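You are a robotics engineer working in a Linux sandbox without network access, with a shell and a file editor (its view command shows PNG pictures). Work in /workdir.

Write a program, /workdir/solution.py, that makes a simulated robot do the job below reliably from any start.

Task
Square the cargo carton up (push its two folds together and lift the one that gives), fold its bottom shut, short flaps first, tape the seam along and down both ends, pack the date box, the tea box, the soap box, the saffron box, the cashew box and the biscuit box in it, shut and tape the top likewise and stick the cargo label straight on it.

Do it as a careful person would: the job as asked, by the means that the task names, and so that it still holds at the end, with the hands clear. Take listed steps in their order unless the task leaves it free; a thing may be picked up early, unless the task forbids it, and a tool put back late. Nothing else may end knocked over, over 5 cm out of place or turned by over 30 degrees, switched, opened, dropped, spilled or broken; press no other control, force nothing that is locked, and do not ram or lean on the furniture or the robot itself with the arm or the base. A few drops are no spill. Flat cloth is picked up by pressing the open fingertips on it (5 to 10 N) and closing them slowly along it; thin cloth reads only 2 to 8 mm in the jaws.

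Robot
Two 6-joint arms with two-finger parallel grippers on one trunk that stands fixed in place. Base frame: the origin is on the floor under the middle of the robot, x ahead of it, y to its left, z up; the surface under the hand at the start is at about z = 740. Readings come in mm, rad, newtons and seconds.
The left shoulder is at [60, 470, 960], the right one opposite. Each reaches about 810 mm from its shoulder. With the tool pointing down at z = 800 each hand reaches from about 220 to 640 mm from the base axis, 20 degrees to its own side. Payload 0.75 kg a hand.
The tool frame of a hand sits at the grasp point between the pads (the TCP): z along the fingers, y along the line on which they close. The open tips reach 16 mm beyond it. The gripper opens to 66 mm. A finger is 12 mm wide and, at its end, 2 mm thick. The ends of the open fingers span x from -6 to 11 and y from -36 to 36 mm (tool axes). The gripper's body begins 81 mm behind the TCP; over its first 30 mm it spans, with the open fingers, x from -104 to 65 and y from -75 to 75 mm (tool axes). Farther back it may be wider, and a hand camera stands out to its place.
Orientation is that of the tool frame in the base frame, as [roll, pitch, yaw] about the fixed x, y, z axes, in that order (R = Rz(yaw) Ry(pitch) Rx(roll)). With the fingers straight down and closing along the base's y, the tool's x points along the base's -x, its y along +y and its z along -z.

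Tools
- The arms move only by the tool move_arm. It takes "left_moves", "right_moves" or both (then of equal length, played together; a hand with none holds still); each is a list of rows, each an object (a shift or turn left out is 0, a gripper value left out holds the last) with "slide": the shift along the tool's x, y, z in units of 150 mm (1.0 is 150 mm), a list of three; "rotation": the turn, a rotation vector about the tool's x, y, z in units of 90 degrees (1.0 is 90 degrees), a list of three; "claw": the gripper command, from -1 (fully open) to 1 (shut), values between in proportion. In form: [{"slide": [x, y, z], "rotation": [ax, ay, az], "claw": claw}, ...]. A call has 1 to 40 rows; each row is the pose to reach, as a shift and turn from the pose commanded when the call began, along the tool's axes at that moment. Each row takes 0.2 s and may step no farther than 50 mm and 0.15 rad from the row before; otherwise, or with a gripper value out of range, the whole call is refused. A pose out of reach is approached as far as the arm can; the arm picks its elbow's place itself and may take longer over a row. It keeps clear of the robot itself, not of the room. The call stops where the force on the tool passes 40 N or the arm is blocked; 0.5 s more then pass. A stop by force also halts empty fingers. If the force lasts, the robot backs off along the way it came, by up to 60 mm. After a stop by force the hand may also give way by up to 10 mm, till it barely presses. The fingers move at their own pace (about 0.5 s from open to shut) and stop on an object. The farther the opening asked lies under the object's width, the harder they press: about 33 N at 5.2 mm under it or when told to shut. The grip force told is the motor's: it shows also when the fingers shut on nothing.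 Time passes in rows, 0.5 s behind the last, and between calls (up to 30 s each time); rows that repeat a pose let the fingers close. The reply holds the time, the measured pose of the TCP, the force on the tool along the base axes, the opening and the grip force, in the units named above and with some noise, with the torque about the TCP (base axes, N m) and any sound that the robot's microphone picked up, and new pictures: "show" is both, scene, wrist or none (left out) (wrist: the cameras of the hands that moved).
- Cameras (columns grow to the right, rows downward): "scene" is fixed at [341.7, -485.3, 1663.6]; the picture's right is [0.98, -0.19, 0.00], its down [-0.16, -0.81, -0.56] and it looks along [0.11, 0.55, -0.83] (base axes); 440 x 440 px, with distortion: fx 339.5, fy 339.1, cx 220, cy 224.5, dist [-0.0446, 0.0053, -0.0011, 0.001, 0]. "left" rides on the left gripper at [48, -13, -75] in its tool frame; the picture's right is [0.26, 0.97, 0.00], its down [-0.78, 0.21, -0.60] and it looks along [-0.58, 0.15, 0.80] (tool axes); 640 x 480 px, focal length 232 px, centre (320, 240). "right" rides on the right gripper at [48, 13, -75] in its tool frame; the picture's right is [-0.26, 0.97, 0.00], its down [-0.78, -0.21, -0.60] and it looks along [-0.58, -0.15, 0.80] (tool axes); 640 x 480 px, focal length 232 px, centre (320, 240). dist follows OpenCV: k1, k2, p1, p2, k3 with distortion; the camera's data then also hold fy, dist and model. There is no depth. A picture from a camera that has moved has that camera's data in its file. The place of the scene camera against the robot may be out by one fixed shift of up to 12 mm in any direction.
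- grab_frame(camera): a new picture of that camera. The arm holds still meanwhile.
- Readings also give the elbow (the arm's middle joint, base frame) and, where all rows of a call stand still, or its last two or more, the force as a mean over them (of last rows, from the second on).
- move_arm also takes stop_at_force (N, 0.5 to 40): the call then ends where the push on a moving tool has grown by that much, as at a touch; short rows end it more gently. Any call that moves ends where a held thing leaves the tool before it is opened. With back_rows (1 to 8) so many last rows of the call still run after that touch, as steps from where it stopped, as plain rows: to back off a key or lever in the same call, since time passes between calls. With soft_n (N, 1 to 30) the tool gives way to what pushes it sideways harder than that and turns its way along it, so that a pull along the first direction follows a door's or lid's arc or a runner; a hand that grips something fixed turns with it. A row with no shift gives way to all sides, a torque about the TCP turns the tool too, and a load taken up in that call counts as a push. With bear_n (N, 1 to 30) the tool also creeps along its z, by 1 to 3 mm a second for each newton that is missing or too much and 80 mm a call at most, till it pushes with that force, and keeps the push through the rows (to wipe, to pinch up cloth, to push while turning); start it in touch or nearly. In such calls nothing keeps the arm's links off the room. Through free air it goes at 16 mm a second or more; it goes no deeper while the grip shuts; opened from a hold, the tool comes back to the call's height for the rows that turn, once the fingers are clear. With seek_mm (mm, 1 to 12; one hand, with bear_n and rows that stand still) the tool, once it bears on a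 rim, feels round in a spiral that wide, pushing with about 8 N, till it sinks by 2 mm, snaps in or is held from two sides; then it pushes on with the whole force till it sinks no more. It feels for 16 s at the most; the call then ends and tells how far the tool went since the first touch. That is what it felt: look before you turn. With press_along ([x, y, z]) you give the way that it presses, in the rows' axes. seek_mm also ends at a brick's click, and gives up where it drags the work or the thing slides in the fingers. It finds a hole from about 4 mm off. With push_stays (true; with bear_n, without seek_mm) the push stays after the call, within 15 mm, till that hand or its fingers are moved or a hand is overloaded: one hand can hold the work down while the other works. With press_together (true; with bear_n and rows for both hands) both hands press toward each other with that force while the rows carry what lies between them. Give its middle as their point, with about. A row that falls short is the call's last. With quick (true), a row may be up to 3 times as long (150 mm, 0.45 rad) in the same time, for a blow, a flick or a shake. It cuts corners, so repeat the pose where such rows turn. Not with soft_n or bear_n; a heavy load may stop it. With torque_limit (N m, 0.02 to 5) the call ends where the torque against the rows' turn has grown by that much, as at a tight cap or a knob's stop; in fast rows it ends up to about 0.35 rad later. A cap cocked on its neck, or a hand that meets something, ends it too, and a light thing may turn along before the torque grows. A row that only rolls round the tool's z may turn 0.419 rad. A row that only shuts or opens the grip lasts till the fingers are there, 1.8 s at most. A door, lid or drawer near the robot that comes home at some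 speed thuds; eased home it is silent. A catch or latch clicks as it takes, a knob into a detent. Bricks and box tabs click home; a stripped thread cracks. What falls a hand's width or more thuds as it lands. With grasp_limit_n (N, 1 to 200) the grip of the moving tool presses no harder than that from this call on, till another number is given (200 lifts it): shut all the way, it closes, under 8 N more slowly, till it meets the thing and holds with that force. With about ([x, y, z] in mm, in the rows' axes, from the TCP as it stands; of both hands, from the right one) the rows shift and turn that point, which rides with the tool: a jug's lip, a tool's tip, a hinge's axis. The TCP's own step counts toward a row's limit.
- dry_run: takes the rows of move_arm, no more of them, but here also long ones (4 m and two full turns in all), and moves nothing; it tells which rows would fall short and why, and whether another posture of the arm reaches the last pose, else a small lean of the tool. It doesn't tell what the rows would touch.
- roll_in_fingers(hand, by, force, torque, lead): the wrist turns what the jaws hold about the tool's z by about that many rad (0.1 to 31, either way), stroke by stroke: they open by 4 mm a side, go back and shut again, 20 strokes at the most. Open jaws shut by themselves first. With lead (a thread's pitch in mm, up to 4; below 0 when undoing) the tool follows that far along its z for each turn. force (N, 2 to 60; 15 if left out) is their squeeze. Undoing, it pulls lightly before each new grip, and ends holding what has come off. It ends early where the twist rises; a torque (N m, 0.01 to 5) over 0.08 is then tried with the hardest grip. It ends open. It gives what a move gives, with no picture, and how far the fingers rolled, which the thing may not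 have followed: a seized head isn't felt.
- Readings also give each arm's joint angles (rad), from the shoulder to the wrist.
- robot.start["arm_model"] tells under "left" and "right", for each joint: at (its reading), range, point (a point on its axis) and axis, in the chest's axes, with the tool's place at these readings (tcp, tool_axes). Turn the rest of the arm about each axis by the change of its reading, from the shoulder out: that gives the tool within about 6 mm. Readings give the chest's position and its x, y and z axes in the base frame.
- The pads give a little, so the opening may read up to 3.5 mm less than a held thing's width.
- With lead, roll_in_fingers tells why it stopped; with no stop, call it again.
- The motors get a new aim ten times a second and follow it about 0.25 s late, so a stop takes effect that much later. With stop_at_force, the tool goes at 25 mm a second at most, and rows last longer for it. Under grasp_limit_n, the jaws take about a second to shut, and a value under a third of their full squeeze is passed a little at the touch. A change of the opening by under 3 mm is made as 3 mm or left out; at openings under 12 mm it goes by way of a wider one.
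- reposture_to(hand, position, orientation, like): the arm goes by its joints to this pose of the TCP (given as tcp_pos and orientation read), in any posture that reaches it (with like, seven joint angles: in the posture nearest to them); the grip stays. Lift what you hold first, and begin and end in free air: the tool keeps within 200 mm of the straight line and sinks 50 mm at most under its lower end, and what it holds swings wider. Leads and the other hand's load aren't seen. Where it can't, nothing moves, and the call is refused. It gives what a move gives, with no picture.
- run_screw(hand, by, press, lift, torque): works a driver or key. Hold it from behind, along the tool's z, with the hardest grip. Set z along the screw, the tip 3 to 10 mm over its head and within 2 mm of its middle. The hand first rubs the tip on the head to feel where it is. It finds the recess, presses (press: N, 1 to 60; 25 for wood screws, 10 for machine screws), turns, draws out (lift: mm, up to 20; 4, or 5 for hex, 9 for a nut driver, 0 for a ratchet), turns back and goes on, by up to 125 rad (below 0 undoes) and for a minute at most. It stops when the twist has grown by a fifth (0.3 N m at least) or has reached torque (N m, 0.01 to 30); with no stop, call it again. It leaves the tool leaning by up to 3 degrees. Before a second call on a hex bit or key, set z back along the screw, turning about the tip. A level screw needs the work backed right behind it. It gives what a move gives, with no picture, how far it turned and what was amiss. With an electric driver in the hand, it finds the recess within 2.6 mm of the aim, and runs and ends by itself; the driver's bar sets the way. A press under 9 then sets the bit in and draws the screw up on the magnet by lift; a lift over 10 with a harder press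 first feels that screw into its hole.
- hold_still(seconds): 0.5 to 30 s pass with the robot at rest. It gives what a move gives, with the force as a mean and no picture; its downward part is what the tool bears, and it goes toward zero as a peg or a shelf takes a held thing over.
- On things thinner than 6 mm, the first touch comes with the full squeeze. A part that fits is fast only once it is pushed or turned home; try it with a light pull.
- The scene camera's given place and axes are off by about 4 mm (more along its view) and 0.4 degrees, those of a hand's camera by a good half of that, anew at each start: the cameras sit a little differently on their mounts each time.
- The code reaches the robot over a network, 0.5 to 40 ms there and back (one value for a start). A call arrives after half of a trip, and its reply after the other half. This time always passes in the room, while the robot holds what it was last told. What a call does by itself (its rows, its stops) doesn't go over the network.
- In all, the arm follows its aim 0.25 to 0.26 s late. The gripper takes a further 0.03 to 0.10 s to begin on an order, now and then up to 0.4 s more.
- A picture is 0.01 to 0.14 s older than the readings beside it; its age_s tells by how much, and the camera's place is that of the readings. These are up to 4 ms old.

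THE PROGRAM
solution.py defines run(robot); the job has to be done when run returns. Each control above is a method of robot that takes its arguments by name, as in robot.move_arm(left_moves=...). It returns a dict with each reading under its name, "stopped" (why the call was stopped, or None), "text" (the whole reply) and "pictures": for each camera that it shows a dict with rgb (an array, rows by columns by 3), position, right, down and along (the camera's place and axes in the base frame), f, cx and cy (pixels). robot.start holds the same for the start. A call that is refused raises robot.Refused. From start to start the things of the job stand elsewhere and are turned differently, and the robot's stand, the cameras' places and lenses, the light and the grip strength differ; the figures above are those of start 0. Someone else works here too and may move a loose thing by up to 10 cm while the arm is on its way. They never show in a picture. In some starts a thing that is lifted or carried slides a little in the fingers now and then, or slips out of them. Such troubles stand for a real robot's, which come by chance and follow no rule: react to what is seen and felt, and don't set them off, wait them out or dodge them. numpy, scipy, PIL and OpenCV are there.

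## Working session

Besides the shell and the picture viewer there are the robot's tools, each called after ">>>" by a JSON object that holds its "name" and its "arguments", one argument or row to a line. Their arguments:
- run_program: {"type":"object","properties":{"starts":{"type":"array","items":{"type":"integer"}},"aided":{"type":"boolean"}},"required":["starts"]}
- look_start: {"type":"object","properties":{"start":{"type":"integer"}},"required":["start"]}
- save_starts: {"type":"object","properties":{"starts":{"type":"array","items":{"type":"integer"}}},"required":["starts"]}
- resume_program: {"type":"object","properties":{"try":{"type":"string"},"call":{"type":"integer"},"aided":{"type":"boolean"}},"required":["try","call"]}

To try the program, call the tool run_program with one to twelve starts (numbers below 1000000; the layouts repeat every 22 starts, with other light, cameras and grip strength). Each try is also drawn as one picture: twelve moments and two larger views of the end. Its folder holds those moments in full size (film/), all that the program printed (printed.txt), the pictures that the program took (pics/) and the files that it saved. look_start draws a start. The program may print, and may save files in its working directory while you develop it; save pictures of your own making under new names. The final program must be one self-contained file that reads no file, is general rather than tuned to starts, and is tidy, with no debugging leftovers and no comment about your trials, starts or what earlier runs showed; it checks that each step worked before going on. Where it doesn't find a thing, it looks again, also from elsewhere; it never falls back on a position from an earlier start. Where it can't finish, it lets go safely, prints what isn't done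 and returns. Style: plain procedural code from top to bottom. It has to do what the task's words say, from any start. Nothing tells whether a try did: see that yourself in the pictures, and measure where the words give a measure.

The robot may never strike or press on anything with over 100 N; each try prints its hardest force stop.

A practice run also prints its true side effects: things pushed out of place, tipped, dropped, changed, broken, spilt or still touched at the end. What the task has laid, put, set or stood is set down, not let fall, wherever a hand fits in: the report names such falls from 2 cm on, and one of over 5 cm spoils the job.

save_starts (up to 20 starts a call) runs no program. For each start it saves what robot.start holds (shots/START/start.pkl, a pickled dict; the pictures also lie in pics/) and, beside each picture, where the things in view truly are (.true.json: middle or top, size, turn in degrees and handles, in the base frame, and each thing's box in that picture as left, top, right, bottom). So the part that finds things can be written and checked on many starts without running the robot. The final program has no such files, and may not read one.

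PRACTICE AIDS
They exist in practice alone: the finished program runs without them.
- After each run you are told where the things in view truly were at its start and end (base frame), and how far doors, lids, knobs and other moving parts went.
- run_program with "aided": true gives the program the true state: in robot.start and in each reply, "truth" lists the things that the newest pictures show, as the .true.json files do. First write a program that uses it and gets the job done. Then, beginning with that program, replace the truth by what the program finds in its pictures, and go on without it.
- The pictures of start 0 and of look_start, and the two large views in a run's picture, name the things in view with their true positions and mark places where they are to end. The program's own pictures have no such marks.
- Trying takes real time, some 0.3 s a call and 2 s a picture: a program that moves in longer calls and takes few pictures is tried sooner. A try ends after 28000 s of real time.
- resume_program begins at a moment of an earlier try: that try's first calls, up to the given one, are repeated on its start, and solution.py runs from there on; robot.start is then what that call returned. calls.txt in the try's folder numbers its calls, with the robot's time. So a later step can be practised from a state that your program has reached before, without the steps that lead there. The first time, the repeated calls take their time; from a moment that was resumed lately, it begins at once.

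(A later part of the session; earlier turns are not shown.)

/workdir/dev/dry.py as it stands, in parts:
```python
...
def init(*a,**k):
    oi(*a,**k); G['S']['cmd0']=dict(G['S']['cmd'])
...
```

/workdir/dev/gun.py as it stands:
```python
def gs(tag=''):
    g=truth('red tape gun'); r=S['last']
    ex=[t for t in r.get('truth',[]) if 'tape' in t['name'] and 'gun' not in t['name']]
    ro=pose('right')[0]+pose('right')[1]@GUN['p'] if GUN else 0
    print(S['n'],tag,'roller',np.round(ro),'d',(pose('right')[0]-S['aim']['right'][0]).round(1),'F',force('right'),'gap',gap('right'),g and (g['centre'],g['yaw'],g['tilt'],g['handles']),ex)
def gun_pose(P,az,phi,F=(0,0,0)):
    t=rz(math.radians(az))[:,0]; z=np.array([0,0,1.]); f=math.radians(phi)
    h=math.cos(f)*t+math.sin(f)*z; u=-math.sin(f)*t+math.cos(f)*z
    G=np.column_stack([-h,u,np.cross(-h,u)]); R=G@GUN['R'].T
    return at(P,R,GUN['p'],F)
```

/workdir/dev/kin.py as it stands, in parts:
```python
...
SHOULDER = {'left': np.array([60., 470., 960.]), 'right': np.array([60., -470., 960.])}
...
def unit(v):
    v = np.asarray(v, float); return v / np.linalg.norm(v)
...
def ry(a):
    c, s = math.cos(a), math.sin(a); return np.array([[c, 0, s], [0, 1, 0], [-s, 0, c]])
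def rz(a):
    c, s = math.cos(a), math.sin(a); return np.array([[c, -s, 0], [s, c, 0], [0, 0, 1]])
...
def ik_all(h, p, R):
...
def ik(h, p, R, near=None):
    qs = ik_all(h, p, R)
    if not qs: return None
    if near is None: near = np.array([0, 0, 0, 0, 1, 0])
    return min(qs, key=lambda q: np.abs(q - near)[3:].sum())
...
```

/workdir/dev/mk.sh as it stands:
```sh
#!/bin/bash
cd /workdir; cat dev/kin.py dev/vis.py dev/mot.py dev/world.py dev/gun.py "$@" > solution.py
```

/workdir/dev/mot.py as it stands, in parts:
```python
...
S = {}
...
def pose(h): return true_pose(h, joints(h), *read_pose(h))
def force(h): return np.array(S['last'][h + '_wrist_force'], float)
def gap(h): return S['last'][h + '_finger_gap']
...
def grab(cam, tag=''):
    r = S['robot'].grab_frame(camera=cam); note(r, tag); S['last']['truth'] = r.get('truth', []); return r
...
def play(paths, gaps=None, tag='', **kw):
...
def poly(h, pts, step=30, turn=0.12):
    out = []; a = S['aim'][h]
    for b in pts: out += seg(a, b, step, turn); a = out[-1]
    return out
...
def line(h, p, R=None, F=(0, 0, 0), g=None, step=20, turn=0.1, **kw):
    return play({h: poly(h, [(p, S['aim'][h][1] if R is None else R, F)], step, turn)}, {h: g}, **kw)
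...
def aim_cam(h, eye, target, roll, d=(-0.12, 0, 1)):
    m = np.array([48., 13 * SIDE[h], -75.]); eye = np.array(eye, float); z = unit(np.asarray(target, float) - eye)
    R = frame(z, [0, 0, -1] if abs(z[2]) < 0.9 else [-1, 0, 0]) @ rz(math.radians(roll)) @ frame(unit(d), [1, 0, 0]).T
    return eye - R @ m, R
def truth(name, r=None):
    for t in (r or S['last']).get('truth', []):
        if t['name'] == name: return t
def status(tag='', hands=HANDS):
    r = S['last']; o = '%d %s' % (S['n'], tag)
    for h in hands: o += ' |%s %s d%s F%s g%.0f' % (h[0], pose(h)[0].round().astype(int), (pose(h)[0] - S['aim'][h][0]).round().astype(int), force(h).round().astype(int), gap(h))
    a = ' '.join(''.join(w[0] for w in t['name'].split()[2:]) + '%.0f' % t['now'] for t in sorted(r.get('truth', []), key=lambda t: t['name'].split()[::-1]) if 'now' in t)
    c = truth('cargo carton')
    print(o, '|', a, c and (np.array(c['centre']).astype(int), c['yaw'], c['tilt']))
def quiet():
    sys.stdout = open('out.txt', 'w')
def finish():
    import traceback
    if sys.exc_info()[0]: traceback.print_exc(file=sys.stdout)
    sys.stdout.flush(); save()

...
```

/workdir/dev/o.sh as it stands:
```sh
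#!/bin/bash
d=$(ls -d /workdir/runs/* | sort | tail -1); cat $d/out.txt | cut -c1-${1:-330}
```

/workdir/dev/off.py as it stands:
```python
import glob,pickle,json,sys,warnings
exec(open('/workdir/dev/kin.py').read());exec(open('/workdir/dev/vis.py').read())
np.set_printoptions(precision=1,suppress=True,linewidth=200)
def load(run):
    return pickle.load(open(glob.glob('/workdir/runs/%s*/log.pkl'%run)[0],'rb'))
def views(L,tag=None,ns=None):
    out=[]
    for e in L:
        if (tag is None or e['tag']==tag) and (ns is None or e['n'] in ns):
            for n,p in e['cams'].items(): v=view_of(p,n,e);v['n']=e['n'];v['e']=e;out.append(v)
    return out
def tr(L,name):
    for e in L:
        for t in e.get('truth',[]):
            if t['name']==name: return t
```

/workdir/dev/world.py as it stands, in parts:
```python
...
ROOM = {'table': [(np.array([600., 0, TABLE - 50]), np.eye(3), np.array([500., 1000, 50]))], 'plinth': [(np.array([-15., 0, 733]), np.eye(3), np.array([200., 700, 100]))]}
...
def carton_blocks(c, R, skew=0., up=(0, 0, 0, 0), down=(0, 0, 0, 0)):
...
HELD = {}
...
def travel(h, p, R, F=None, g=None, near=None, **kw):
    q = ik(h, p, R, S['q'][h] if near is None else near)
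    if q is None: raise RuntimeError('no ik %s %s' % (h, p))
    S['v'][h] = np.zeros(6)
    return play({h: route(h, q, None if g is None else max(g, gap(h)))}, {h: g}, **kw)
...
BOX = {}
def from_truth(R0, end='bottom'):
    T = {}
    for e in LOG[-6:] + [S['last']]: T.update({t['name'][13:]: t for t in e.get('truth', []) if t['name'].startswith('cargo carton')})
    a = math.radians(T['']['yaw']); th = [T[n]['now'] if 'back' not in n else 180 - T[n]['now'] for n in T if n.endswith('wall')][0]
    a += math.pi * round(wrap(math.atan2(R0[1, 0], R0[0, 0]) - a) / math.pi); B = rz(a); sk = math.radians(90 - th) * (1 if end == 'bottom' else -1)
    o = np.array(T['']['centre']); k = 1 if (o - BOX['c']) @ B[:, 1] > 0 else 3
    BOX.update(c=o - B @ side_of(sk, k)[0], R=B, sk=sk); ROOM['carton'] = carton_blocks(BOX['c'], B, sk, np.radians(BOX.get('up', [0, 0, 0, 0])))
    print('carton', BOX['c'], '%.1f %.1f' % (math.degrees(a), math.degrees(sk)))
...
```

>>> {"name": "resume_program", "arguments": {
  "try": "036_start18",
  "call": 134,
  "aided": true
}}

```text
start 18: the program ran to its end; ended at 378 s after 16 calls; force stops 0; side effects: parcel back bottom is still touched; parcel front bottom is still touched; parcel gun is still touched; picture: runs/037_start18/film.png
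truly, at the start (base frame, mm): cargo carton middle [383.0, 102.0, 742.0], turned -86.0 degrees; date box middle [331.0, 334.0, 758.0], turned 96.0 degrees; cargo carton inside top [339.0, 99.0, 828.0], turned -86.0 degrees; tea box middle [611.0, 442.0, 760.0], turned 66.0 degrees; soap box middle [308.0, 450.0, 755.0], turned -153.0 degrees; saffron box middle [509.0, 342.0, 751.0], turned -74.0 degrees; cashew box middle [619.0, 307.0, 759.0], turned 99.0 degrees; biscuit box middle [452.0, 475.0, 757.0], turned -20.0 degrees; cargo label middle [292.0, -286.0, 815.0], turned -101.0 degrees; cargo carton back bottom flap middle [300.0, -74.0, 752.0], turned to 0.0 degrees (shut 90.0, open 0.0); cargo carton back wall middle [394.0, -68.0, 752.0], turned to 178.0 degrees (shut 90.0, open 0.0); cargo carton front bottom flap middle [289.0, 96.0, 742.0], turned to 0.0 degrees (shut 90.0, open 0.0); cargo carton left bottom flap middle [291.0, 131.0, 749.0], turned to 0.0 degrees (shut 90.0, open 0.0); cargo carton left wall middle [381.0, 137.0, 749.0], turned to 2.0 degrees (shut 90.0, open 0.0); cargo carton back top flap middle [488.0, -62.0, 752.0], turned to 0.0 degrees (shut 90.0, open 0.0); cargo carton front top flap middle [477.0, 108.0, 742.0], turned to 0.0 degrees (shut 90.0, open 0.0)
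truly, at the end (base frame, mm): cargo carton middle [365.0, -41.0, 876.0], turned -23.0 degrees; date box middle [331.0, 334.0, 758.0], turned 96.0 degrees; cargo carton inside top [398.0, 39.0, 921.0], turned -23.0 degrees; tea box middle [611.0, 442.0, 760.0], turned 66.0 degrees; soap box middle [308.0, 450.0, 755.0], turned -153.0 degrees; saffron box middle [509.0, 342.0, 751.0], turned -74.0 degrees; cashew box middle [619.0, 307.0, 759.0], turned 99.0 degrees; biscuit box middle [452.0, 475.0, 757.0], turned -20.0 degrees; cargo label middle [290.0, -285.0, 815.0], turned -99.0 degrees; cargo carton left bottom flap middle [323.0, 72.0, 923.0], turned to 90.0 degrees (shut 90.0, open 0.0); cargo carton back bottom flap middle [409.0, 82.0, 928.0], turned to 88.5 degrees (shut 90.0, open 0.0); red tape gun middle [587.0, -33.0, 1041.0], turned -5.0 degrees; cargo carton front bottom flap middle [382.0, -2.0, 927.0], turned to 90.3 degrees (shut 90.0, open 0.0); cargo carton back wall middle [426.0, 121.0, 876.0], turned to 87.9 degrees (shut 90.0, open 0.0); cargo carton left wall middle [283.0, 87.0, 876.0], turned to 92.1 degrees (shut 90.0, open 0.0); cargo carton right bottom flap middle [467.0, 8.0, 923.0], turned to 90.0 degrees (shut 90.0, open 0.0)
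truly, parts that move: cargo carton back bottom flap turns from 90 (shut) to 0 (open) degrees: 0 at the start, -1.4 to 88.5 on the way, 88.5 at the end; cargo carton back wall turns from 90 (shut) to 0 (open) degrees: 178 at the start, 87.9 to 178 on the way, 87.9 at the end; cargo carton front bottom flap turns from 90 (shut) to 0 (open) degrees: 0 at the start, -0.5 to 90.3 on the way, 90.3 at the end; cargo carton left bottom flap turns from 90 (shut) to 0 (open) degrees: 0 at the start, 0 to 92.3 on the way, 90 at the end; cargo carton left wall turns from 90 (shut) to 0 (open) degrees: 2 at the start, 2 to 92.1 on the way, 92.1 at the end; cargo carton back top flap turns from 90 (shut) to 0 (open) degrees: 0 at the start, -4.1 to 1.4 on the way, -4.1 at the end; cargo carton front top flap turns from 90 (shut) to 0 (open) degrees: 0 at the start, 0 to 2.3 on the way, 2.3 at the end; cargo carton right bottom flap turns from 90 (shut) to 0 (open) degrees: 93 at the start, 87 to 93 on the way, 90 at the end
```

```bash
cd /workdir; dev/o.sh 400; python dev/mont.py - 3 0.8 all
```

```text
carton [396.  38. 876.] 157.0 -2.1
[[-0.81, 0.0, 0.59], [0.0, 1.0, 0.0], [-0.59, 0.0, -0.81]]
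146  roller [ 572. -259.  917.] d [ -5.2  -2.2 -17.4] F [ 0.1  0.6 -6.8] gap 21.7 ([520.0, -394.0, 927.0], 89.0, 7, [[536.0, -487.0, 937.0]]) []
149  roller [544. -24. 897.] d [ 0.5 -0.3  0.5] F [-6.  -4.7 -5.4] gap 21.7 ([587.0, -33.0, 1041.0], -5.0, 91, [[564.0, -26.0, 1133.0]]) []
149  |l [356  88 946] d[9 9 5] F[ 5 -2 17] g66 |r [ 566  -26 1092] d[1 0 0] F[-6 -5 -5] g22 | bbf88 fbf90 lbf90 rbf90 bw88 lw92 (array([365, -41, 876]), -23.0, 90)
/workdir/runs/037_start18 7 (1536, 1152)
```

View /workdir/v.png

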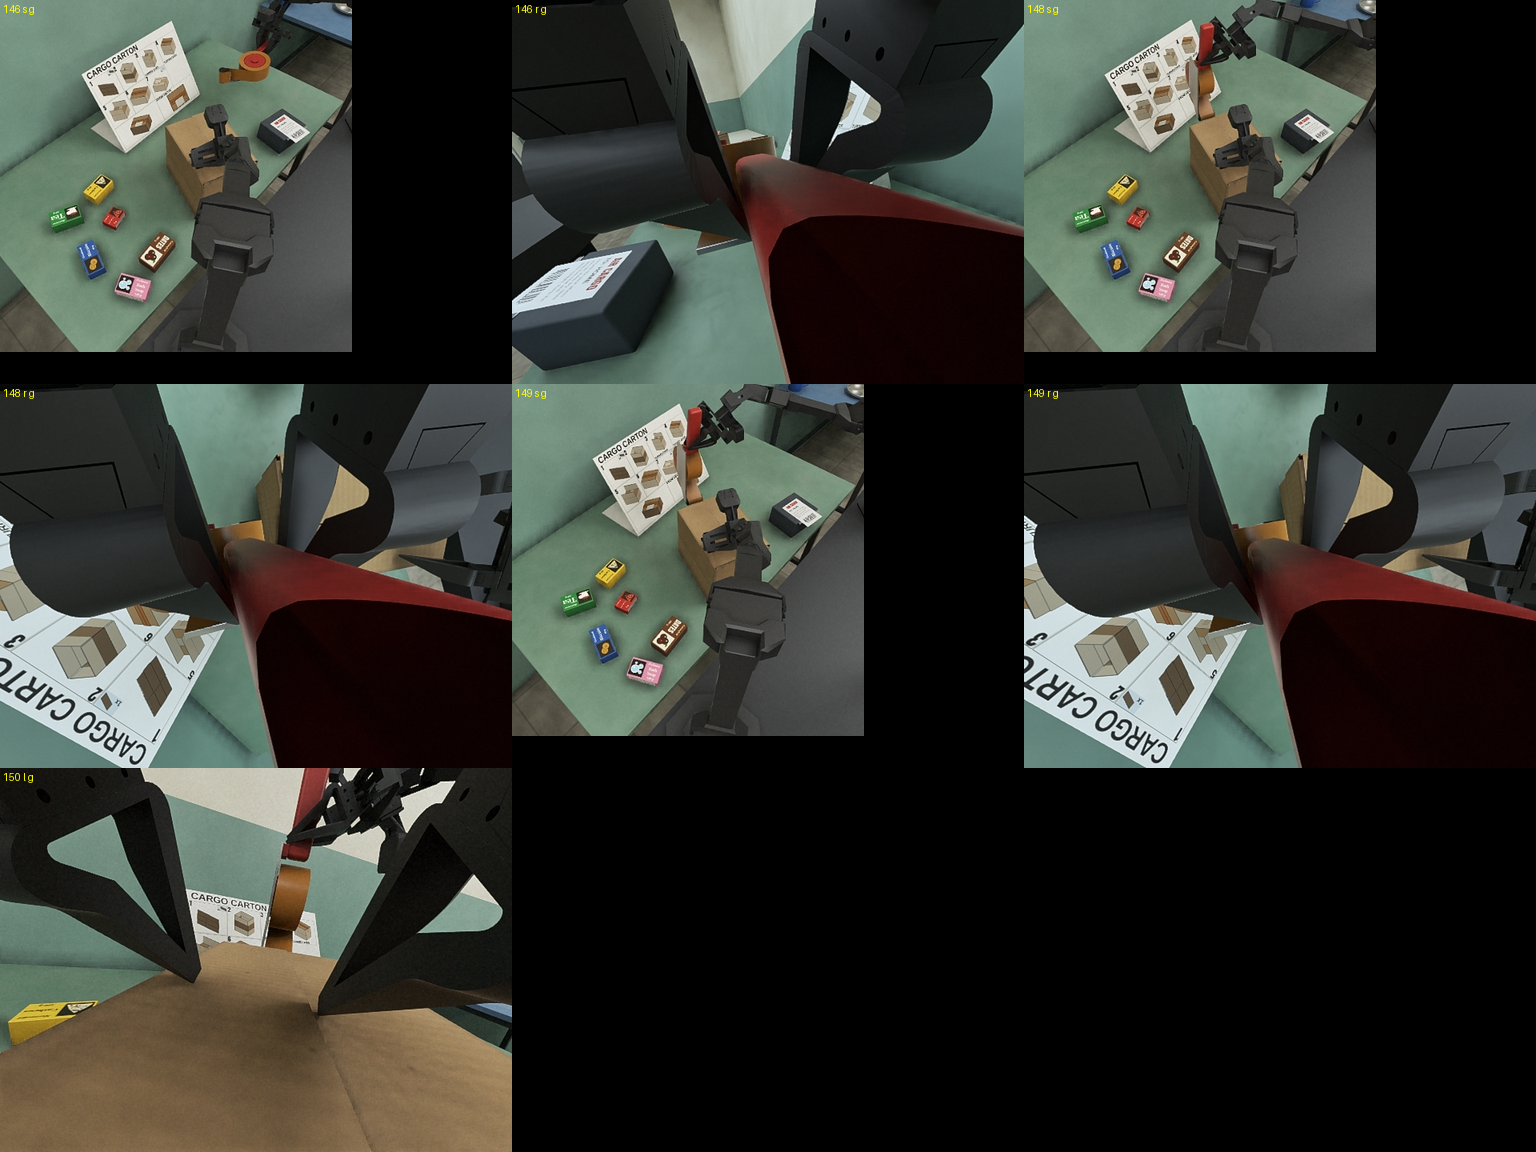

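```bash
cd /workdir; cat >> dev/gun.py <<'E'
def gun_balls(): HELD['right']=np.array([np.r_[GUN['p']+GUN['R']@(np.array(x[:3])-[230.4,-35,0]),x[3]] for x in ((230,-35,0,28),(200,-10,0,35),(125,26,0,60),(40,0,0,20),(-50,0,0,20))])
def lane(s,phi,F,off=0,y=0):
    """s: along the tape; 0 = far top edge, negative down the far wall; corners take 19 mm"""
    c,B=BOX['c'],BOX['R']; az=math.degrees(math.atan2(B[1,0],B[0,0])); L=247; q=19
    if s<0: P,a=[-123.5,y,52.5+s],-90
    elif s<q: P,a=[-123.5,y,52.5],-90+90*s/q
    elif s<q+L: P,a=[-123.5+s-q,y,52.5],0
    elif s<2*q+L: P,a=[123.5,y,52.5],90*(s-q-L)/q
    else: P,a=[123.5,y,52.5-(s-2*q-L)],90
    n=B@[math.sin(math.radians(a)),0,math.cos(math.radians(a))]
    return gun_pose(c+B@P+(12+off)*n,az,phi,-F*n)
def names(): return sorted(set(t['name'] for t in S['last'].get('truth',[]) if not t['name'].endswith(('flap','wall','box'))))
E
cat > dev/e21.py <<'E'
def run(robot):
    init(robot,('037',150)); quiet()
    try:
        BOX.update(c=np.array([395.5,38.5,876.]),up=[90,90,90,90]); from_truth(rz(2.7)); gun_balls()
        def go(ss,phi,F,**k):
            play({'right':poly('right',[lane(s,phi,F,**k) for s in ss],5)},show='scene',tag='g'); gs(str(ss[-1])); status(); grab('left','g'); print(names())
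        go([-45],85,0,off=10); go([-45],85,7)
        go([-20],85,7); go([0,5,10],85,7); go([15,19,50],85,8); go([100],85,8); go([150],88,8)
    finally: finish()
E
dev/mk.sh dev/e21.py; python dev/dry.py 18 -v 2>&1 | cut -c1-250 | grep  "dry" | tail -16
```

```text
  dry 151 right 5 [ 39.  35.  50.  27.  44. 136.] min q4 44
  dry 153 right 4 [ 42.  33.  52.  27.  44. 137.] min q4 44
  dry 155 right 5 [ 42.  34.  46.  25.  48. 140.] min q4 45
  dry 157 right 8 [ 42.  36.  38.  22.  55. 144.] min q4 49
  dry 159 right 11 [ 44.  31.  48.  19.  50. 147.] min q4 50
  dry 161 right 11 [ 49.  25.  57.  14.  44. 152.] min q4 44
  dry 163 right 8 [ 53.  23.  61.  13.  42. 157.] min q4 42
```

>>> {"name": "resume_program", "arguments": {
  "try": "037_start18",
  "call": 150,
  "aided": true
}}

```text
start 18: the program ran to its end; ended at 393 s after 14 calls; force stops 0; side effects: parcel back bottom is still touched; parcel front bottom is still touched; parcel gun is still touched; picture: runs/038_start18/film.png
truly, at the start (base frame, mm): cargo carton middle [383.0, 102.0, 742.0], turned -86.0 degrees; date box middle [331.0, 334.0, 758.0], turned 96.0 degrees; cargo carton inside top [339.0, 99.0, 828.0], turned -86.0 degrees; tea box middle [611.0, 442.0, 760.0], turned 66.0 degrees; soap box middle [308.0, 450.0, 755.0], turned -153.0 degrees; saffron box middle [509.0, 342.0, 751.0], turned -74.0 degrees; cashew box middle [619.0, 307.0, 759.0], turned 99.0 degrees; biscuit box middle [452.0, 475.0, 757.0], turned -20.0 degrees; cargo label middle [292.0, -286.0, 815.0], turned -101.0 degrees; cargo carton back bottom flap middle [300.0, -74.0, 752.0], turned to 0.0 degrees (shut 90.0, open 0.0); cargo carton back wall middle [394.0, -68.0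, 752.0], turned to 178.0 degrees (shut 90.0, open 0.0); cargo carton front bottom flap middle [289.0, 96.0, 742.0], turned to 0.0 degrees (shut 90.0, open 0.0); cargo carton left bottom flap middle [291.0, 131.0, 749.0], turned to 0.0 degrees (shut 90.0, open 0.0); cargo carton left wall middle [381.0, 137.0, 749.0], turned to 2.0 degrees (shut 90.0, open 0.0); cargo carton back top flap middle [488.0, -62.0, 752.0], turned to 0.0 degrees (shut 90.0, open 0.0); cargo carton front top flap middle [477.0, 108.0, 742.0], turned to 0.0 degrees (shut 90.0, open 0.0)
truly, at the end (base frame, mm): cargo carton middle [349.0, -46.0, 876.0], turned -25.0 degrees; date box middle [331.0, 334.0, 758.0], turned 96.0 degrees; cargo carton inside top [386.0, 32.0, 921.0], turned -25.0 degrees; tea box middle [611.0, 442.0, 760.0], turned 66.0 degrees; soap box middle [308.0, 450.0, 755.0], turned -153.0 degrees; saffron box middle [509.0, 342.0, 751.0], turned -74.0 degrees; cashew box middle [619.0, 307.0, 759.0], turned 99.0 degrees; biscuit box middle [452.0, 475.0, 757.0], turned -20.0 degrees; cargo label middle [290.0, -285.0, 815.0], turned -99.0 degrees; cargo carton left bottom flap middle [313.0, 69.0, 923.0], turned to 90.0 degrees (shut 90.0, open 0.0); cargo carton back bottom flap middle [399.0, 75.0, 928.0], turned to 88.7 degrees (shut 90.0, open 0.0); red tape gun middle [507.0, -14.0, 1061.0], turned -31.0 degrees; cargo carton front bottom flap middle [368.0, -7.0, 927.0], turned to 90.3 degrees (shut 90.0, open 0.0); cargo carton back wall middle [417.0, 114.0, 876.0], turned to 87.9 degrees (shut 90.0, open 0.0); cargo carton left wall middle [273.0, 86.0, 876.0], turned to 92.1 degrees (shut 90.0, open 0.0); cargo carton right bottom flap middle [454.0, -1.0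, 923.0], turned to 90.0 degrees (shut 90.0, open 0.0)
truly, parts that move: cargo carton back bottom flap turns from 90 (shut) to 0 (open) degrees: 0 at the start, 0 to 88.7 on the way, 88.7 at the end; cargo carton back wall turns from 90 (shut) to 0 (open) degrees: 178 at the start, 87.9 to 178 on the way, 87.9 at the end; cargo carton front bottom flap turns from 90 (shut) to 0 (open) degrees: 0 at the start, 0 to 90.3 on the way, 90.3 at the end; cargo carton left bottom flap turns from 90 (shut) to 0 (open) degrees: 0 at the start, 0 to 90 on the way, 90 at the end; cargo carton left wall turns from 90 (shut) to 0 (open) degrees: 2 at the start, 2 to 92.1 on the way, 92.1 at the end; cargo carton back top flap turns from 90 (shut) to 0 (open) degrees: 0 at the start, -4.1 to 0 on the way, -4.1 at the end; cargo carton front top flap turns from 90 (shut) to 0 (open) degrees: 0 at the start, 0 to 0 on the way, 0 at the end; cargo carton right bottom flap turns from 90 (shut) to 0 (open) degrees: 90 at the start, 90 to 90 on the way, 90 at the end
```

```bash
cd /workdir; dev/o.sh 220; python dev/up.py - 5 all 480,0,940 300
```

```text
carton [396.  40. 876.] 157.0 -2.1
151 -45 roller [532. -16. 868.] d [  5.1   2.5 -15.5] F [ 7.4  4.6 -3.1] gap 21.7 ([577.0, -23.0, 1013.0], -16.0, 90, [[555.0, -15.0, 1105.0]]) []
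151  |l [356  88 946] d[9 9 5] F[ 5 -1 17] g66 |r [ 557  -16 1064] d[  5   3 -15] F[ 7  5 -3] g22 | bbf88 fbf90 lbf90 rbf90 bw88 lw92 (array([365, -41, 876]), -23.0, 90)
['cargo carton', 'cargo carton inside', 'cargo label', 'red tape gun']
153 -45 roller [515.  -7. 869.] d [ -4.6  10.7 -14.2] F [ 6.5  0.8 -3.9] gap 21.7 ([560.0, -12.0, 1014.0], -18.0, 90, [[535.0, -3.0, 1106.0]]) []
153  |l [356  88 946] d[9 9 5] F[ 4  0 17] g66 |r [ 538   -4 1065] d[ -5  11 -14] F[ 6  1 -4] g22 | bbf89 fbf90 lbf90 rbf90 bw88 lw92 (array([365, -41, 876]), -23.0, 90)
['cargo carton', 'cargo carton inside', 'cargo label', 'red tape gun']
155 -20 roller [515.  -7. 900.] d [-7.4 10.1 -8.4] F [ 0.1 -4.1 -6.3] gap 21.7 ([558.0, -12.0, 1045.0], -14.0, 91, [[532.0, -4.0, 1137.0]]) []
155  |l [356  88 946] d[9 9 5] F[ 3 -1 17] g66 |r [ 535   -4 1096] d[-7 10 -8] F[ 0 -4 -6] g22 | bbf89 fbf90 lbf90 rbf90 bw88 lw92 (array([365, -41, 876]), -23.0, 90)
['cargo carton', 'cargo carton inside', 'cargo label', 'red tape gun']
157 g !! None ['heard: rip']
157 10 roller [511.  -8. 931.] d [-7.3  7.5 -6. ] F [-3.5 -6.1 -5. ] gap 21.7 ([554.0, -13.0, 1077.0], -14.0, 91, [[528.0, -5.0, 1168.0]]) []
157  |l [356  88 946] d[9 9 5] F[ 4 -1 18] g66 |r [ 532   -5 1127] d[-7  8 -6] F[-4 -6 -5] g22 | bbf89 fbf90 lbf90 rbf90 bw88 lw92 (array([365, -41, 876]), -23.0, 90)
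['cargo carton', 'cargo carton inside', 'cargo label', 'red tape gun']
159 g !! None ['heard: rip']
159 50 roller [505. -23. 907.] d [ 25.7 -14.7 -34.4] F [11.2  3.2 -1.5] gap 22.0 ([551.0, -24.0, 1052.0], -38.0, 88, [[525.0, -10.0, 1142.0]]) []
159  |l [355  88 946] d[8 9 5] F[ 3  0 19] g66 |r [ 529  -12 1102] d[ 26 -15 -34] F[11  3 -2] g22 | bbf89 fbf90 lbf90 rbf90 bw88 lw92 (array([364, -41, 876]), -23.0, 90)
['cargo carton', 'cargo carton inside', 'cargo label', 'red tape gun']
161 100 roller [473. -10. 909.] d [ 35.3 -20.4 -31.8] F [12.6  2.9 -2.6] gap 24.5 ([523.0, -13.0, 1058.0], -26.0, 87, [[482.0, 4.0, 1142.0]]) []
161  |l [353  86 946] d[6 7 5] F[ 1  0 19] g66 |r [ 492    2 1104] d[ 35 -20 -32] F[13  3 -3] g24 | bbf89 fbf90 lbf90 rbf90 bw88 lw92 (array([361, -43, 876]), -23.0, 90)
['cargo carton', 'cargo carton inside', 'cargo label', 'red tape gun']
163 g !! None ['heard: rip']
163 150 roller [454.  -6. 911.] d [ 53.7 -33.2 -28.8] F [15.7  0.5 -2.1] gap 26.2 ([507.0, -14.0, 1061.0], -31.0, 84, [[463.0, 8.0, 1142.0]]) []
163  |l [347  83 946] d[0 4 5] F[-2  2 20] g66 |r [ 474    4 1106] d[ 54 -33 -29] F[16  0 -2] g26 | bbf89 fbf90 lbf90 rbf90 bw88 lw92 (array([349, -46, 876]), -25.0, 90)
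['cargo carton', 'cargo carton inside', 'cargo label', 'red tape gun']
/workdir/runs/038_start18 14 (1500, 720)
```

View /workdir/v.png

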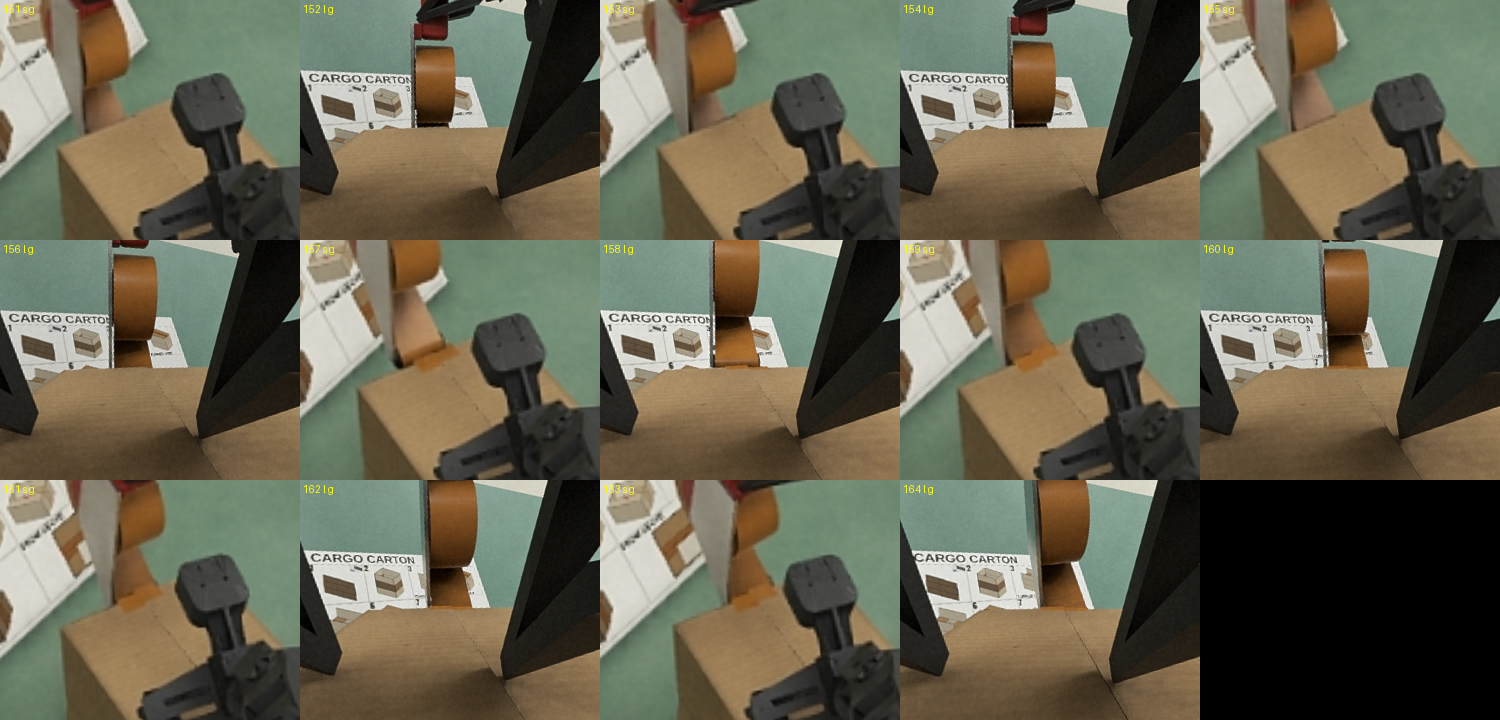

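```bash
cd /workdir
cat >> dev/gun.py <<'E'
def gp(x,z,phi,fx=0,fz=0,y=0):
    c,B=BOX['c'],BOX['R']; return gun_pose(c+B@[x,y,52.5+z],math.degrees(math.atan2(B[1,0],B[0,0])),phi,B@[fx,0,fz])
def gst(tag=''):
    p,R=pose('right'); c,B=BOX['c'],BOX['R']; ro=B.T@(p+R@GUN['p']-c)-[0,0,52.5]; G=B.T@R@GUN['R']; g=truth('red tape gun'); k=truth('cargo carton'); t=''
    if g:
        gx=unit(np.array(g['centre'])-g['handles'][0]); t='handle %s'%(B.T@(np.array(g['handles'][0])-(p+R@(GUN['p']-GUN['R']@[230.4,-35,0])))).round()
    print(S['n'],tag,'roller',ro.round(),'phi %.0f lean %.0f'%(math.degrees(math.atan2(-G[2,0],-G[0,0])),math.degrees(-G[1,0])),'F',(B.T@force('right')).round(),'gap',gap('right'),t,k and (k['centre'],k['yaw'],k['tilt']),' '.join(''.join(w[0] for w in t['name'].split()[2:]) + '%.0f' % t['now'] for t in S['last'].get('truth', []) if 'flap' in t['name']))
def gm(*pts,step=6,tag='g',cam=True):
    play({'right':poly('right',[gp(*p) for p in pts],step)},show='scene',tag=tag); gst(str(pts[-1]))
    if cam: grab('left',tag)
E
cat > dev/e21.py <<'E'
def run(robot):
    init(robot,('038',156)); quiet()
    try:
        BOX.update(c=np.array([395.5,38.5,876.]),up=[90,90,90,90]); from_truth(rz(2.7)); gun_balls()
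        gm((-135.5,0,85,6,0,6)); gm((-133,32,85,0,0,6)); gm((-108,32,85,0,0,6),(-108,12,85,0,0,6),(-108,12,85,0,-6,6))
        gm((-60,12,85,0,-6,6)); gm((-10,12,87,0,-6,6)); gm((20,12,90,0,-6,6))
    finally: finish()
E
dev/mk.sh dev/e21.py; python dev/dry.py 18 -v 2>&1 | cut -c1-250 | grep  -i -E "dry|error" | tail -16
```

```text
  dry 157 right 4 [ 41.  33.  43.  24.  52. 142.] min q4 49
  dry 159 right 6 [ 39.  37.  30.  20.  59. 147.] min q4 53
  dry 161 right 12 [ 42.  31.  47.  20.  50. 145.] min q4 50
  dry 163 right 8 [ 47.  25.  57.  17.  45. 149.] min q4 45
  dry 165 right 8 [ 52.  22.  62.  14.  42. 155.] min q4 42
  dry 167 right 4 [ 53.  21.  64.  15.  42. 157.] min q4 42
```

>>> {"name": "resume_program", "arguments": {
  "try": "038_start18",
  "call": 156,
  "aided": true
}}

```text
start 18: the program ran to its end; ended at 395 s after 12 calls; force stops 0; side effects: parcel back bottom is still touched; parcel front bottom is still touched; parcel gun is still touched; picture: runs/039_start18/film.png
truly, at the start (base frame, mm): cargo carton middle [383.0, 102.0, 742.0], turned -86.0 degrees; date box middle [331.0, 334.0, 758.0], turned 96.0 degrees; cargo carton inside top [339.0, 99.0, 828.0], turned -86.0 degrees; tea box middle [611.0, 442.0, 760.0], turned 66.0 degrees; soap box middle [308.0, 450.0, 755.0], turned -153.0 degrees; saffron box middle [509.0, 342.0, 751.0], turned -74.0 degrees; cashew box middle [619.0, 307.0, 759.0], turned 99.0 degrees; biscuit box middle [452.0, 475.0, 757.0], turned -20.0 degrees; cargo label middle [292.0, -286.0, 815.0], turned -101.0 degrees; cargo carton back bottom flap middle [300.0, -74.0, 752.0], turned to 0.0 degrees (shut 90.0, open 0.0); cargo carton back wall middle [394.0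, -68.0, 752.0], turned to 178.0 degrees (shut 90.0, open 0.0); cargo carton front bottom flap middle [289.0, 96.0, 742.0], turned to 0.0 degrees (shut 90.0, open 0.0); cargo carton left bottom flap middle [291.0, 131.0, 749.0], turned to 0.0 degrees (shut 90.0, open 0.0); cargo carton left wall middle [381.0, 137.0, 749.0], turned to 2.0 degrees (shut 90.0, open 0.0); cargo carton back top flap middle [488.0, -62.0, 752.0], turned to 0.0 degrees (shut 90.0, open 0.0); cargo carton front top flap middle [477.0, 108.0, 742.0], turned to 0.0 degrees (shut 90.0, open 0.0)
truly, at the end (base frame, mm): date box middle [331.0, 334.0, 758.0], turned 96.0 degrees; cargo carton inside top [398.0, 39.0, 921.0], turned -23.0 degrees; tea box middle [611.0, 442.0, 760.0], turned 66.0 degrees; soap box middle [308.0, 450.0, 755.0], turned -153.0 degrees; saffron box middle [509.0, 342.0, 751.0], turned -74.0 degrees; cashew box middle [619.0, 307.0, 759.0], turned 99.0 degrees; biscuit box middle [452.0, 475.0, 757.0], turned -20.0 degrees; cargo label middle [290.0, -285.0, 815.0], turned -99.0 degrees; cargo carton left bottom flap middle [323.0, 72.0, 923.0], turned to 90.0 degrees (shut 90.0, open 0.0); cargo carton back bottom flap middle [409.0, 82.0, 927.0], turned to 90.1 degrees (shut 90.0, open 0.0); red tape gun middle [436.0, 26.0, 1082.0], turned 49.0 degrees; cargo carton front bottom flap middle [381.0, -1.0, 927.0], turned to 90.3 degrees (shut 90.0, open 0.0); cargo carton back wall middle [425.0, 122.0, 876.0], turned to 87.9 degrees (shut 90.0, open 0.0); cargo carton left wall middle [282.0, 87.0, 876.0], turned to 92.1 degrees (shut 90.0, open 0.0); cargo carton back top flap middle [426.0, 124.0, 783.0], turned to -3.3 degrees (shut 90.0, open 0.0); label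 feeder middle [315.0, -289.0, 777.0], turned -99.0 degrees
truly, parts that move: cargo carton back bottom flap turns from 90 (shut) to 0 (open) degrees: 0 at the start, 0 to 90.1 on the way, 90.1 at the end; cargo carton back wall turns from 90 (shut) to 0 (open) degrees: 178 at the start, 87.9 to 178 on the way, 87.9 at the end; cargo carton front bottom flap turns from 90 (shut) to 0 (open) degrees: 0 at the start, 0 to 90.3 on the way, 90.3 at the end; cargo carton left bottom flap turns from 90 (shut) to 0 (open) degrees: 0 at the start, 0 to 90 on the way, 90 at the end; cargo carton left wall turns from 90 (shut) to 0 (open) degrees: 2 at the start, 2 to 92.1 on the way, 92.1 at the end; cargo carton back top flap turns from 90 (shut) to 0 (open) degrees: 0 at the start, -3.3 to 0 on the way, -3.3 at the end; cargo carton front top flap turns from 90 (shut) to 0 (open) degrees: 0 at the start, 0 to 0 on the way, 0 at the end; cargo carton right bottom flap turns from 90 (shut) to 0 (open) degrees: 90 at the start, 90 to 90 on the way, 90 at the end
```

```bash
cd /workdir; dev/o.sh 220; python dev/up.py - 6 all 450,15,940 300
```

```text
carton [396.  40. 876.] 157.0 -2.1
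157 g !! None ['heard: rip']
157 (-135.5, 0, 85, 6, 0, 6) roller [-127.    2.  -14.] phi 84 lean -1 F [-4. -1. -6.] gap 21.7 handle [-3. -6.  4.] ([365.0, -41.0, 876.0], -23.0, 90) lbf90 bbf89 fbf90 rbf90
159 (-133, 32, 85, 0, 0, 6) roller [-130.    4.   34.] phi 85 lean 0 F [ 4.  7. -8.] gap 21.7 handle [-3. -6.  4.] ([365.0, -41.0, 876.0], -23.0, 90) lbf90 bbf89 fbf90 rbf90
161 g !! None ['heard: rip']
161 (-108, 12, 85, 0, -6, 6) roller [-112.    1.   13.] phi 85 lean 1 F [-1. -2.  4.] gap 21.7 handle [-3. -6.  4.] ([365.0, -41.0, 876.0], -23.0, 90) lbf90 bbf89 fbf90 rbf90
163 g !! None ['heard: rip']
163 (-60, 12, 85, 0, -6, 6) roller [-69.   3.  12.] phi 84 lean 0 F [-4. -4.  6.] gap 21.7 handle [-3. -5.  5.] ([365.0, -41.0, 876.0], -23.0, 90) lbf90 bbf90 fbf90 rbf90
165 g !! None ['heard: rip']
165 (-10, 12, 87, 0, -6, 6) roller [-19.   3.  12.] phi 86 lean 0 F [-2. -5.  6.] gap 21.7 handle [-4. -5.  4.] ([365.0, -41.0, 876.0], -23.0, 90) lbf90 bbf90 fbf90 rbf90
167 g !! None ['heard: rip']
167 (20, 12, 90, 0, -6, 6) roller [12.  2. 12.] phi 89 lean 0 F [-3. -4.  5.] gap 21.7 handle [-3. -5.  5.] ([365.0, -41.0, 876.0], -23.0, 90) lbf90 bbf90 fbf90 rbf90
/workdir/runs/039_start18 12 (1500, 400)
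```

View /workdir/v.png

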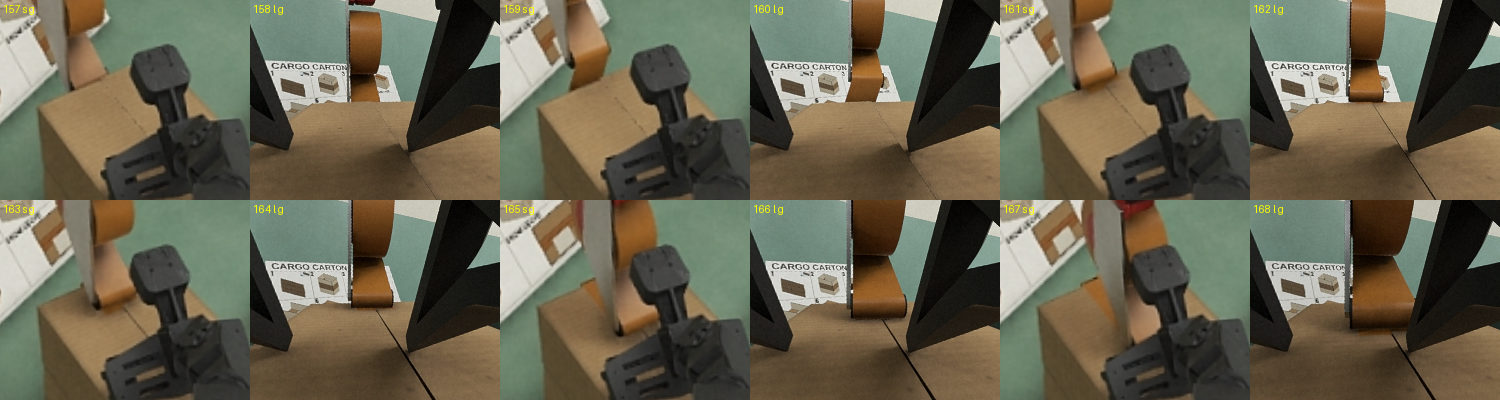

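```bash
cd /workdir; cat > dev/e22.py <<'E'
def run(robot):
    init(robot,('039',168)); quiet()
    try:
        BOX.update(c=np.array([396,40,876.]),up=[90,90,90,90],R=rz(math.radians(157)),sk=-0.036); ROOM['carton']=carton_blocks(BOX['c'],BOX['R'],0,np.radians(BOX['up'])); gun_balls()
        c,B=BOX['c'],BOX['R']; p,R,F=S['aim']['left']
        line('left',p+B@[10,0,15],R); line('left',p+B@[70,-60,70],R,show='scene',tag='g'); gst('left off')
        best=None
        for roll in range(-60,61,15):
            p,R=aim_cam('left',c+B@[190,-190,110],c+B@[90,0,40],roll); q=ik('left',p,R,S['q']['left'])
            if q is not None and abs(q[4])>0.3 and (best is None or abs(roll)<best[0]): best=(abs(roll),p,R)
        travel('left',*best[1:]); grab('left','g')
        gm((70,12,80,0,-6,4)); gm((108,12,70,0,-6,4)); gm((125,12,65,0,-3,4),(150,14,60,0,0,4)); gm((146,-10,55,0,0,4),(142,-30,50,0,0,4)); gm((135,-40,50,-2,0,4))
    finally: finish()
E
dev/mk.sh dev/e22.py; python dev/dry.py 18 -v 2>&1 | cut -c1-250 | grep  -i -E "dry|error|route" | tail -16
```

```text
  dry 169 left 8 [ 61.   6. 112. -33.  31.  62.] min q4 30
  dry 170 left 6 [ 59. -14. 123. -25.  37.  52.] min q4 32
  dry 171 left 13 [ 18.  -9. 136. -91. -57.  61.] min q4 3
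  dry 173 right 15 [ 66.  17.  69.  -9.  37. 175.] min q4 37
DRY jump right [ 66.  17.  69.  -9.  37. 175.] [ 67.  17.  69. 169. -43.  -4.]
  dry 175 right 13 [ 78.  18.  69. 148. -46.  11.] min q4 43
  dry 177 right 13 [ 90.  23.  63. 130. -54.  21.] min q4 46
  dry 179 right 11 [ 94.  27.  70. 114. -54.  31.] min q4 53
  dry 181 right 3 [ 92.  27.  72. 113. -52.  33.] min q4 52
```

```bash
cd /workdir; cat > dev/t.py <<'E'
exec(open('/workdir/dev/off.py').read())
def tilted(az,tilt,roll=0.): return rz(math.radians(az))@ry(math.pi-math.radians(tilt))@rz(math.radians(roll))
def score(c,t,top,fe,tilt,roll,gx,fs=87):
    Rg=tilted(0,tilt,roll); B=rz(math.radians(t)); out={}
    pts=[(-140,-45,fs),(-133,30,fs),(-50,12,fs),(30,12,fs),(100,12,(fs+fe)/2),(150,14,fe),(136,-45,fe)]
    res=[]
    for br in (1,-1):
        worst=1e9; prev=None
        for x,z,phi in pts:
            f=math.radians(phi); h=B@[math.cos(f),0,math.sin(f)]; u=B@[-math.sin(f),0,math.cos(f)]; G=np.column_stack([-h,u,np.cross(-h,u)])
            R=G@Rg; p=np.r_[c,top]+B@[x,0,z]-G@[230.4-gx,-35,0]
            qs=[q for q in ik_all('right',p,R) if q[4]*br>0]
            if not qs: worst=-1; break
            q=np.degrees(qs[0]); w=np.linalg.norm(p-R[:,2]*HAND-SHOULDER['right'])
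            if prev is not None and np.abs(q-prev).max()>90: worst=-1; break
            prev=q; worst=min(worst,(600-w)/2,175-abs(q[3]),175-abs(q[5]),abs(q[4])-10,q[4]+105,125-q[4])
        res.append(worst)
    return max(res),int(np.argmax(res))
for tilt,roll in ((36,0),(48,180),(0,180)):
  for top in (928.5,843.5):
    for fe in (90,70,50,35):
        L=sorted(((score((x,y),t,top,fe,tilt,roll,35),x,y,t) for x in range(360,481,30) for y in range(-80,121,40) for t in range(90,221,10)),reverse=True)
        print(tilt,roll,top,fe,[('%.0f'%s[0],'+-'[s[1]],x,y,t) for s,x,y,t in L[:4]])
E
time python dev/t.py
```

```text
36 0 928.5 90 [('22', '+', 360, -80, 110), ('20', '+', 390, -80, 110), ('18', '+', 360, -80, 170), ('18', '+', 420, -80, 110)]
36 0 928.5 70 [('7', '-', 360, -80, 120), ('5', '+', 390, -80, 170), ('3', '-', 390, -80, 120), ('3', '+', 360, -80, 180)]
36 0 928.5 50 [('-1', '+', 480, 120, 220), ('-1', '+', 480, 120, 210), ('-1', '+', 480, 120, 200), ('-1', '+', 480, 120, 190)]
36 0 928.5 35 [('-1', '+', 480, 120, 220), ('-1', '+', 480, 120, 210), ('-1', '+', 480, 120, 200), ('-1', '+', 480, 120, 190)]
36 0 843.5 90 [('26', '+', 360, -80, 100), ('23', '+', 360, -80, 180), ('22', '+', 390, -80, 100), ('19', '+', 420, -80, 100)]
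36 0 843.5 70 [('7', '+', 360, -80, 110), ('6', '+', 360, -80, 190), ('5', '+', 390, -80, 110), ('3', '+', 360, -40, 120)]
36 0 843.5 50 [('-1', '+', 480, 120, 220), ('-1', '+', 480, 120, 210), ('-1', '+', 480, 120, 200), ('-1', '+', 480, 120, 190)]
36 0 843.5 35 [('-1', '+', 480, 120, 220), ('-1', '+', 480, 120, 210), ('-1', '+', 480, 120, 200), ('-1', '+', 480, 120, 190)]
48 180 928.5 90 [('36', '+', 360, -80, 140), ('34', '+', 390, -80, 140), ('34', '+', 360, -40, 140), ('33', '+', 390, -80, 130)]
48 180 928.5 70 [('31', '+', 360, -80, 150), ('29', '+', 360, -80, 140), ('27', '+', 390, -80, 140), ('23', '+', 420, -80, 140)]
48 180 928.5 50 [('31', '+', 360, -80, 150), ('21', '+', 390, -80, 150), ('20', '+', 360, -40, 150), ('17', '+', 360, -80, 160)]
48 180 928.5 35 [('31', '+', 360, -80, 150), ('21', '+', 390, -80, 150), ('17', '+', 360, -80, 160), ('13', '+', 360, -40, 150)]
48 180 843.5 90 [('28', '+', 420, 0, 140), ('26', '+', 360, 40, 150), ('25', '+', 480, -80, 130), ('24', '+', 390, 0, 140)]
48 180 843.5 70 [('30', '+', 390, -40, 150), ('29', '+', 450, -80, 140), ('28', '+', 390, -80, 150), ('28', '+', 360, 0, 150)]
48 180 843.5 50 [('30', '+', 360, -40, 160), ('30', '+', 420, -80, 150), ('30', '+', 390, -40, 150), ('29', '+', 360, -80, 160)]
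48 180 843.5 35 [('30', '+', 360, -40, 160), ('30', '+', 360, -80, 160), ('30', '+', 420, -80, 150), ('29', '+', 390, -80, 160)]
0 180 928.5 90 [('40', '+', 360, -80, 100), ('36', '+', 390, -80, 100), ('34', '+', 360, -80, 180), ('32', '+', 420, -80, 100)]
0 180 928.5 70 [('29', '-', 360, -80, 180), ('26', '-', 360, -40, 180), ('23', '-', 420, -80, 170), ('23', '+', 360, -80, 110)]
0 180 928.5 50 [('22', '-', 360, -40, 180), ('22', '-', 360, -80, 180), ('21', '-', 420, -80, 170), ('21', '-', 390, -80, 180)]
0 180 928.5 35 [('27', '-', 420, -80, 170), ('27', '-', 360, -80, 180), ('26', '-', 360, -40, 180), ('24', '-', 390, -80, 170)]
0 180 843.5 90 [('40', '-', 420, -80, 170), ('40', '-', 390, -80, 170), ('39', '-', 360, -80, 170), ('39', '-', 450, -80, 100)]
0 180 843.5 70 [('38', '-', 420, -80, 170), ('38', '-', 360, -40, 180), ('37', '-', 390, -80, 170), ('37', '-', 360, -80, 110)]
0 180 843.5 50 [('40', '-', 420, -80, 170), ('40', '-', 390, -80, 170), ('39', '-', 360, -80, 170), ('38', '-', 360, -40, 180)]
0 180 843.5 35 [('37', '-', 390, -40, 170), ('37', '-', 360, -40, 170), ('36', '-', 360, -80, 160), ('36', '-', 390, -80, 160)]
real	0m4.301s
user	0m4.447s
sys	0m0.044s
```

```bash
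cd /workdir; python - <<'E'
s=open('dev/e22.py').read()
a=s.index("        gm((70"); b=s.index("    finally")
s=s[:a]+"        gm((70,12,92,0,-6,4)); gm((108,12,95,0,-6,4)); gm((125,12,97,0,-3,4),(160,14,99,0,0,4)); gm((165,-5,99,0,0,4)); gm((165,-20,99,0,0,4)); gm((165,-35,99,0,0,4))\n"+s[b:]
s=s.replace("c+B@[190,-190,110],c+B@[90,0,40]","c+B@[170,-190,90],c+B@[110,0,40]")
open('dev/e22.py','w').write(s)
E
dev/mk.sh dev/e22.py; python dev/dry.py 18 -v 2>&1 | cut -c1-250 | grep  -i -E "dry|error|route" | tail -16
```

```text
  dry 169 left 8 [ 61.   6. 112. -33.  31.  62.] min q4 30
  dry 170 left 6 [ 59. -14. 123. -25.  37.  52.] min q4 32
  dry 171 left 15 [ 16.   1. 131. -92. -68.  53.] min q4 3
  dry 173 right 8 [ 58.  19.  67.  12.  40. 164.] min q4 40
  dry 175 right 5 [ 61.  18.  69.  11.  38. 168.] min q4 38
  dry 177 right 7 [ 65.  17.  70.  11.  36. 174.] min q4 36
  dry 179 right 4 [ 65.  17.  74.  11.  32. 174.] min q4 32
  dry 181 right 3 [ 65.  17.  76.  12.  29. 172.] min q4 29
  dry 183 right 3 [ 65.  17.  79.  13.  27. 171.] min q4 27
```

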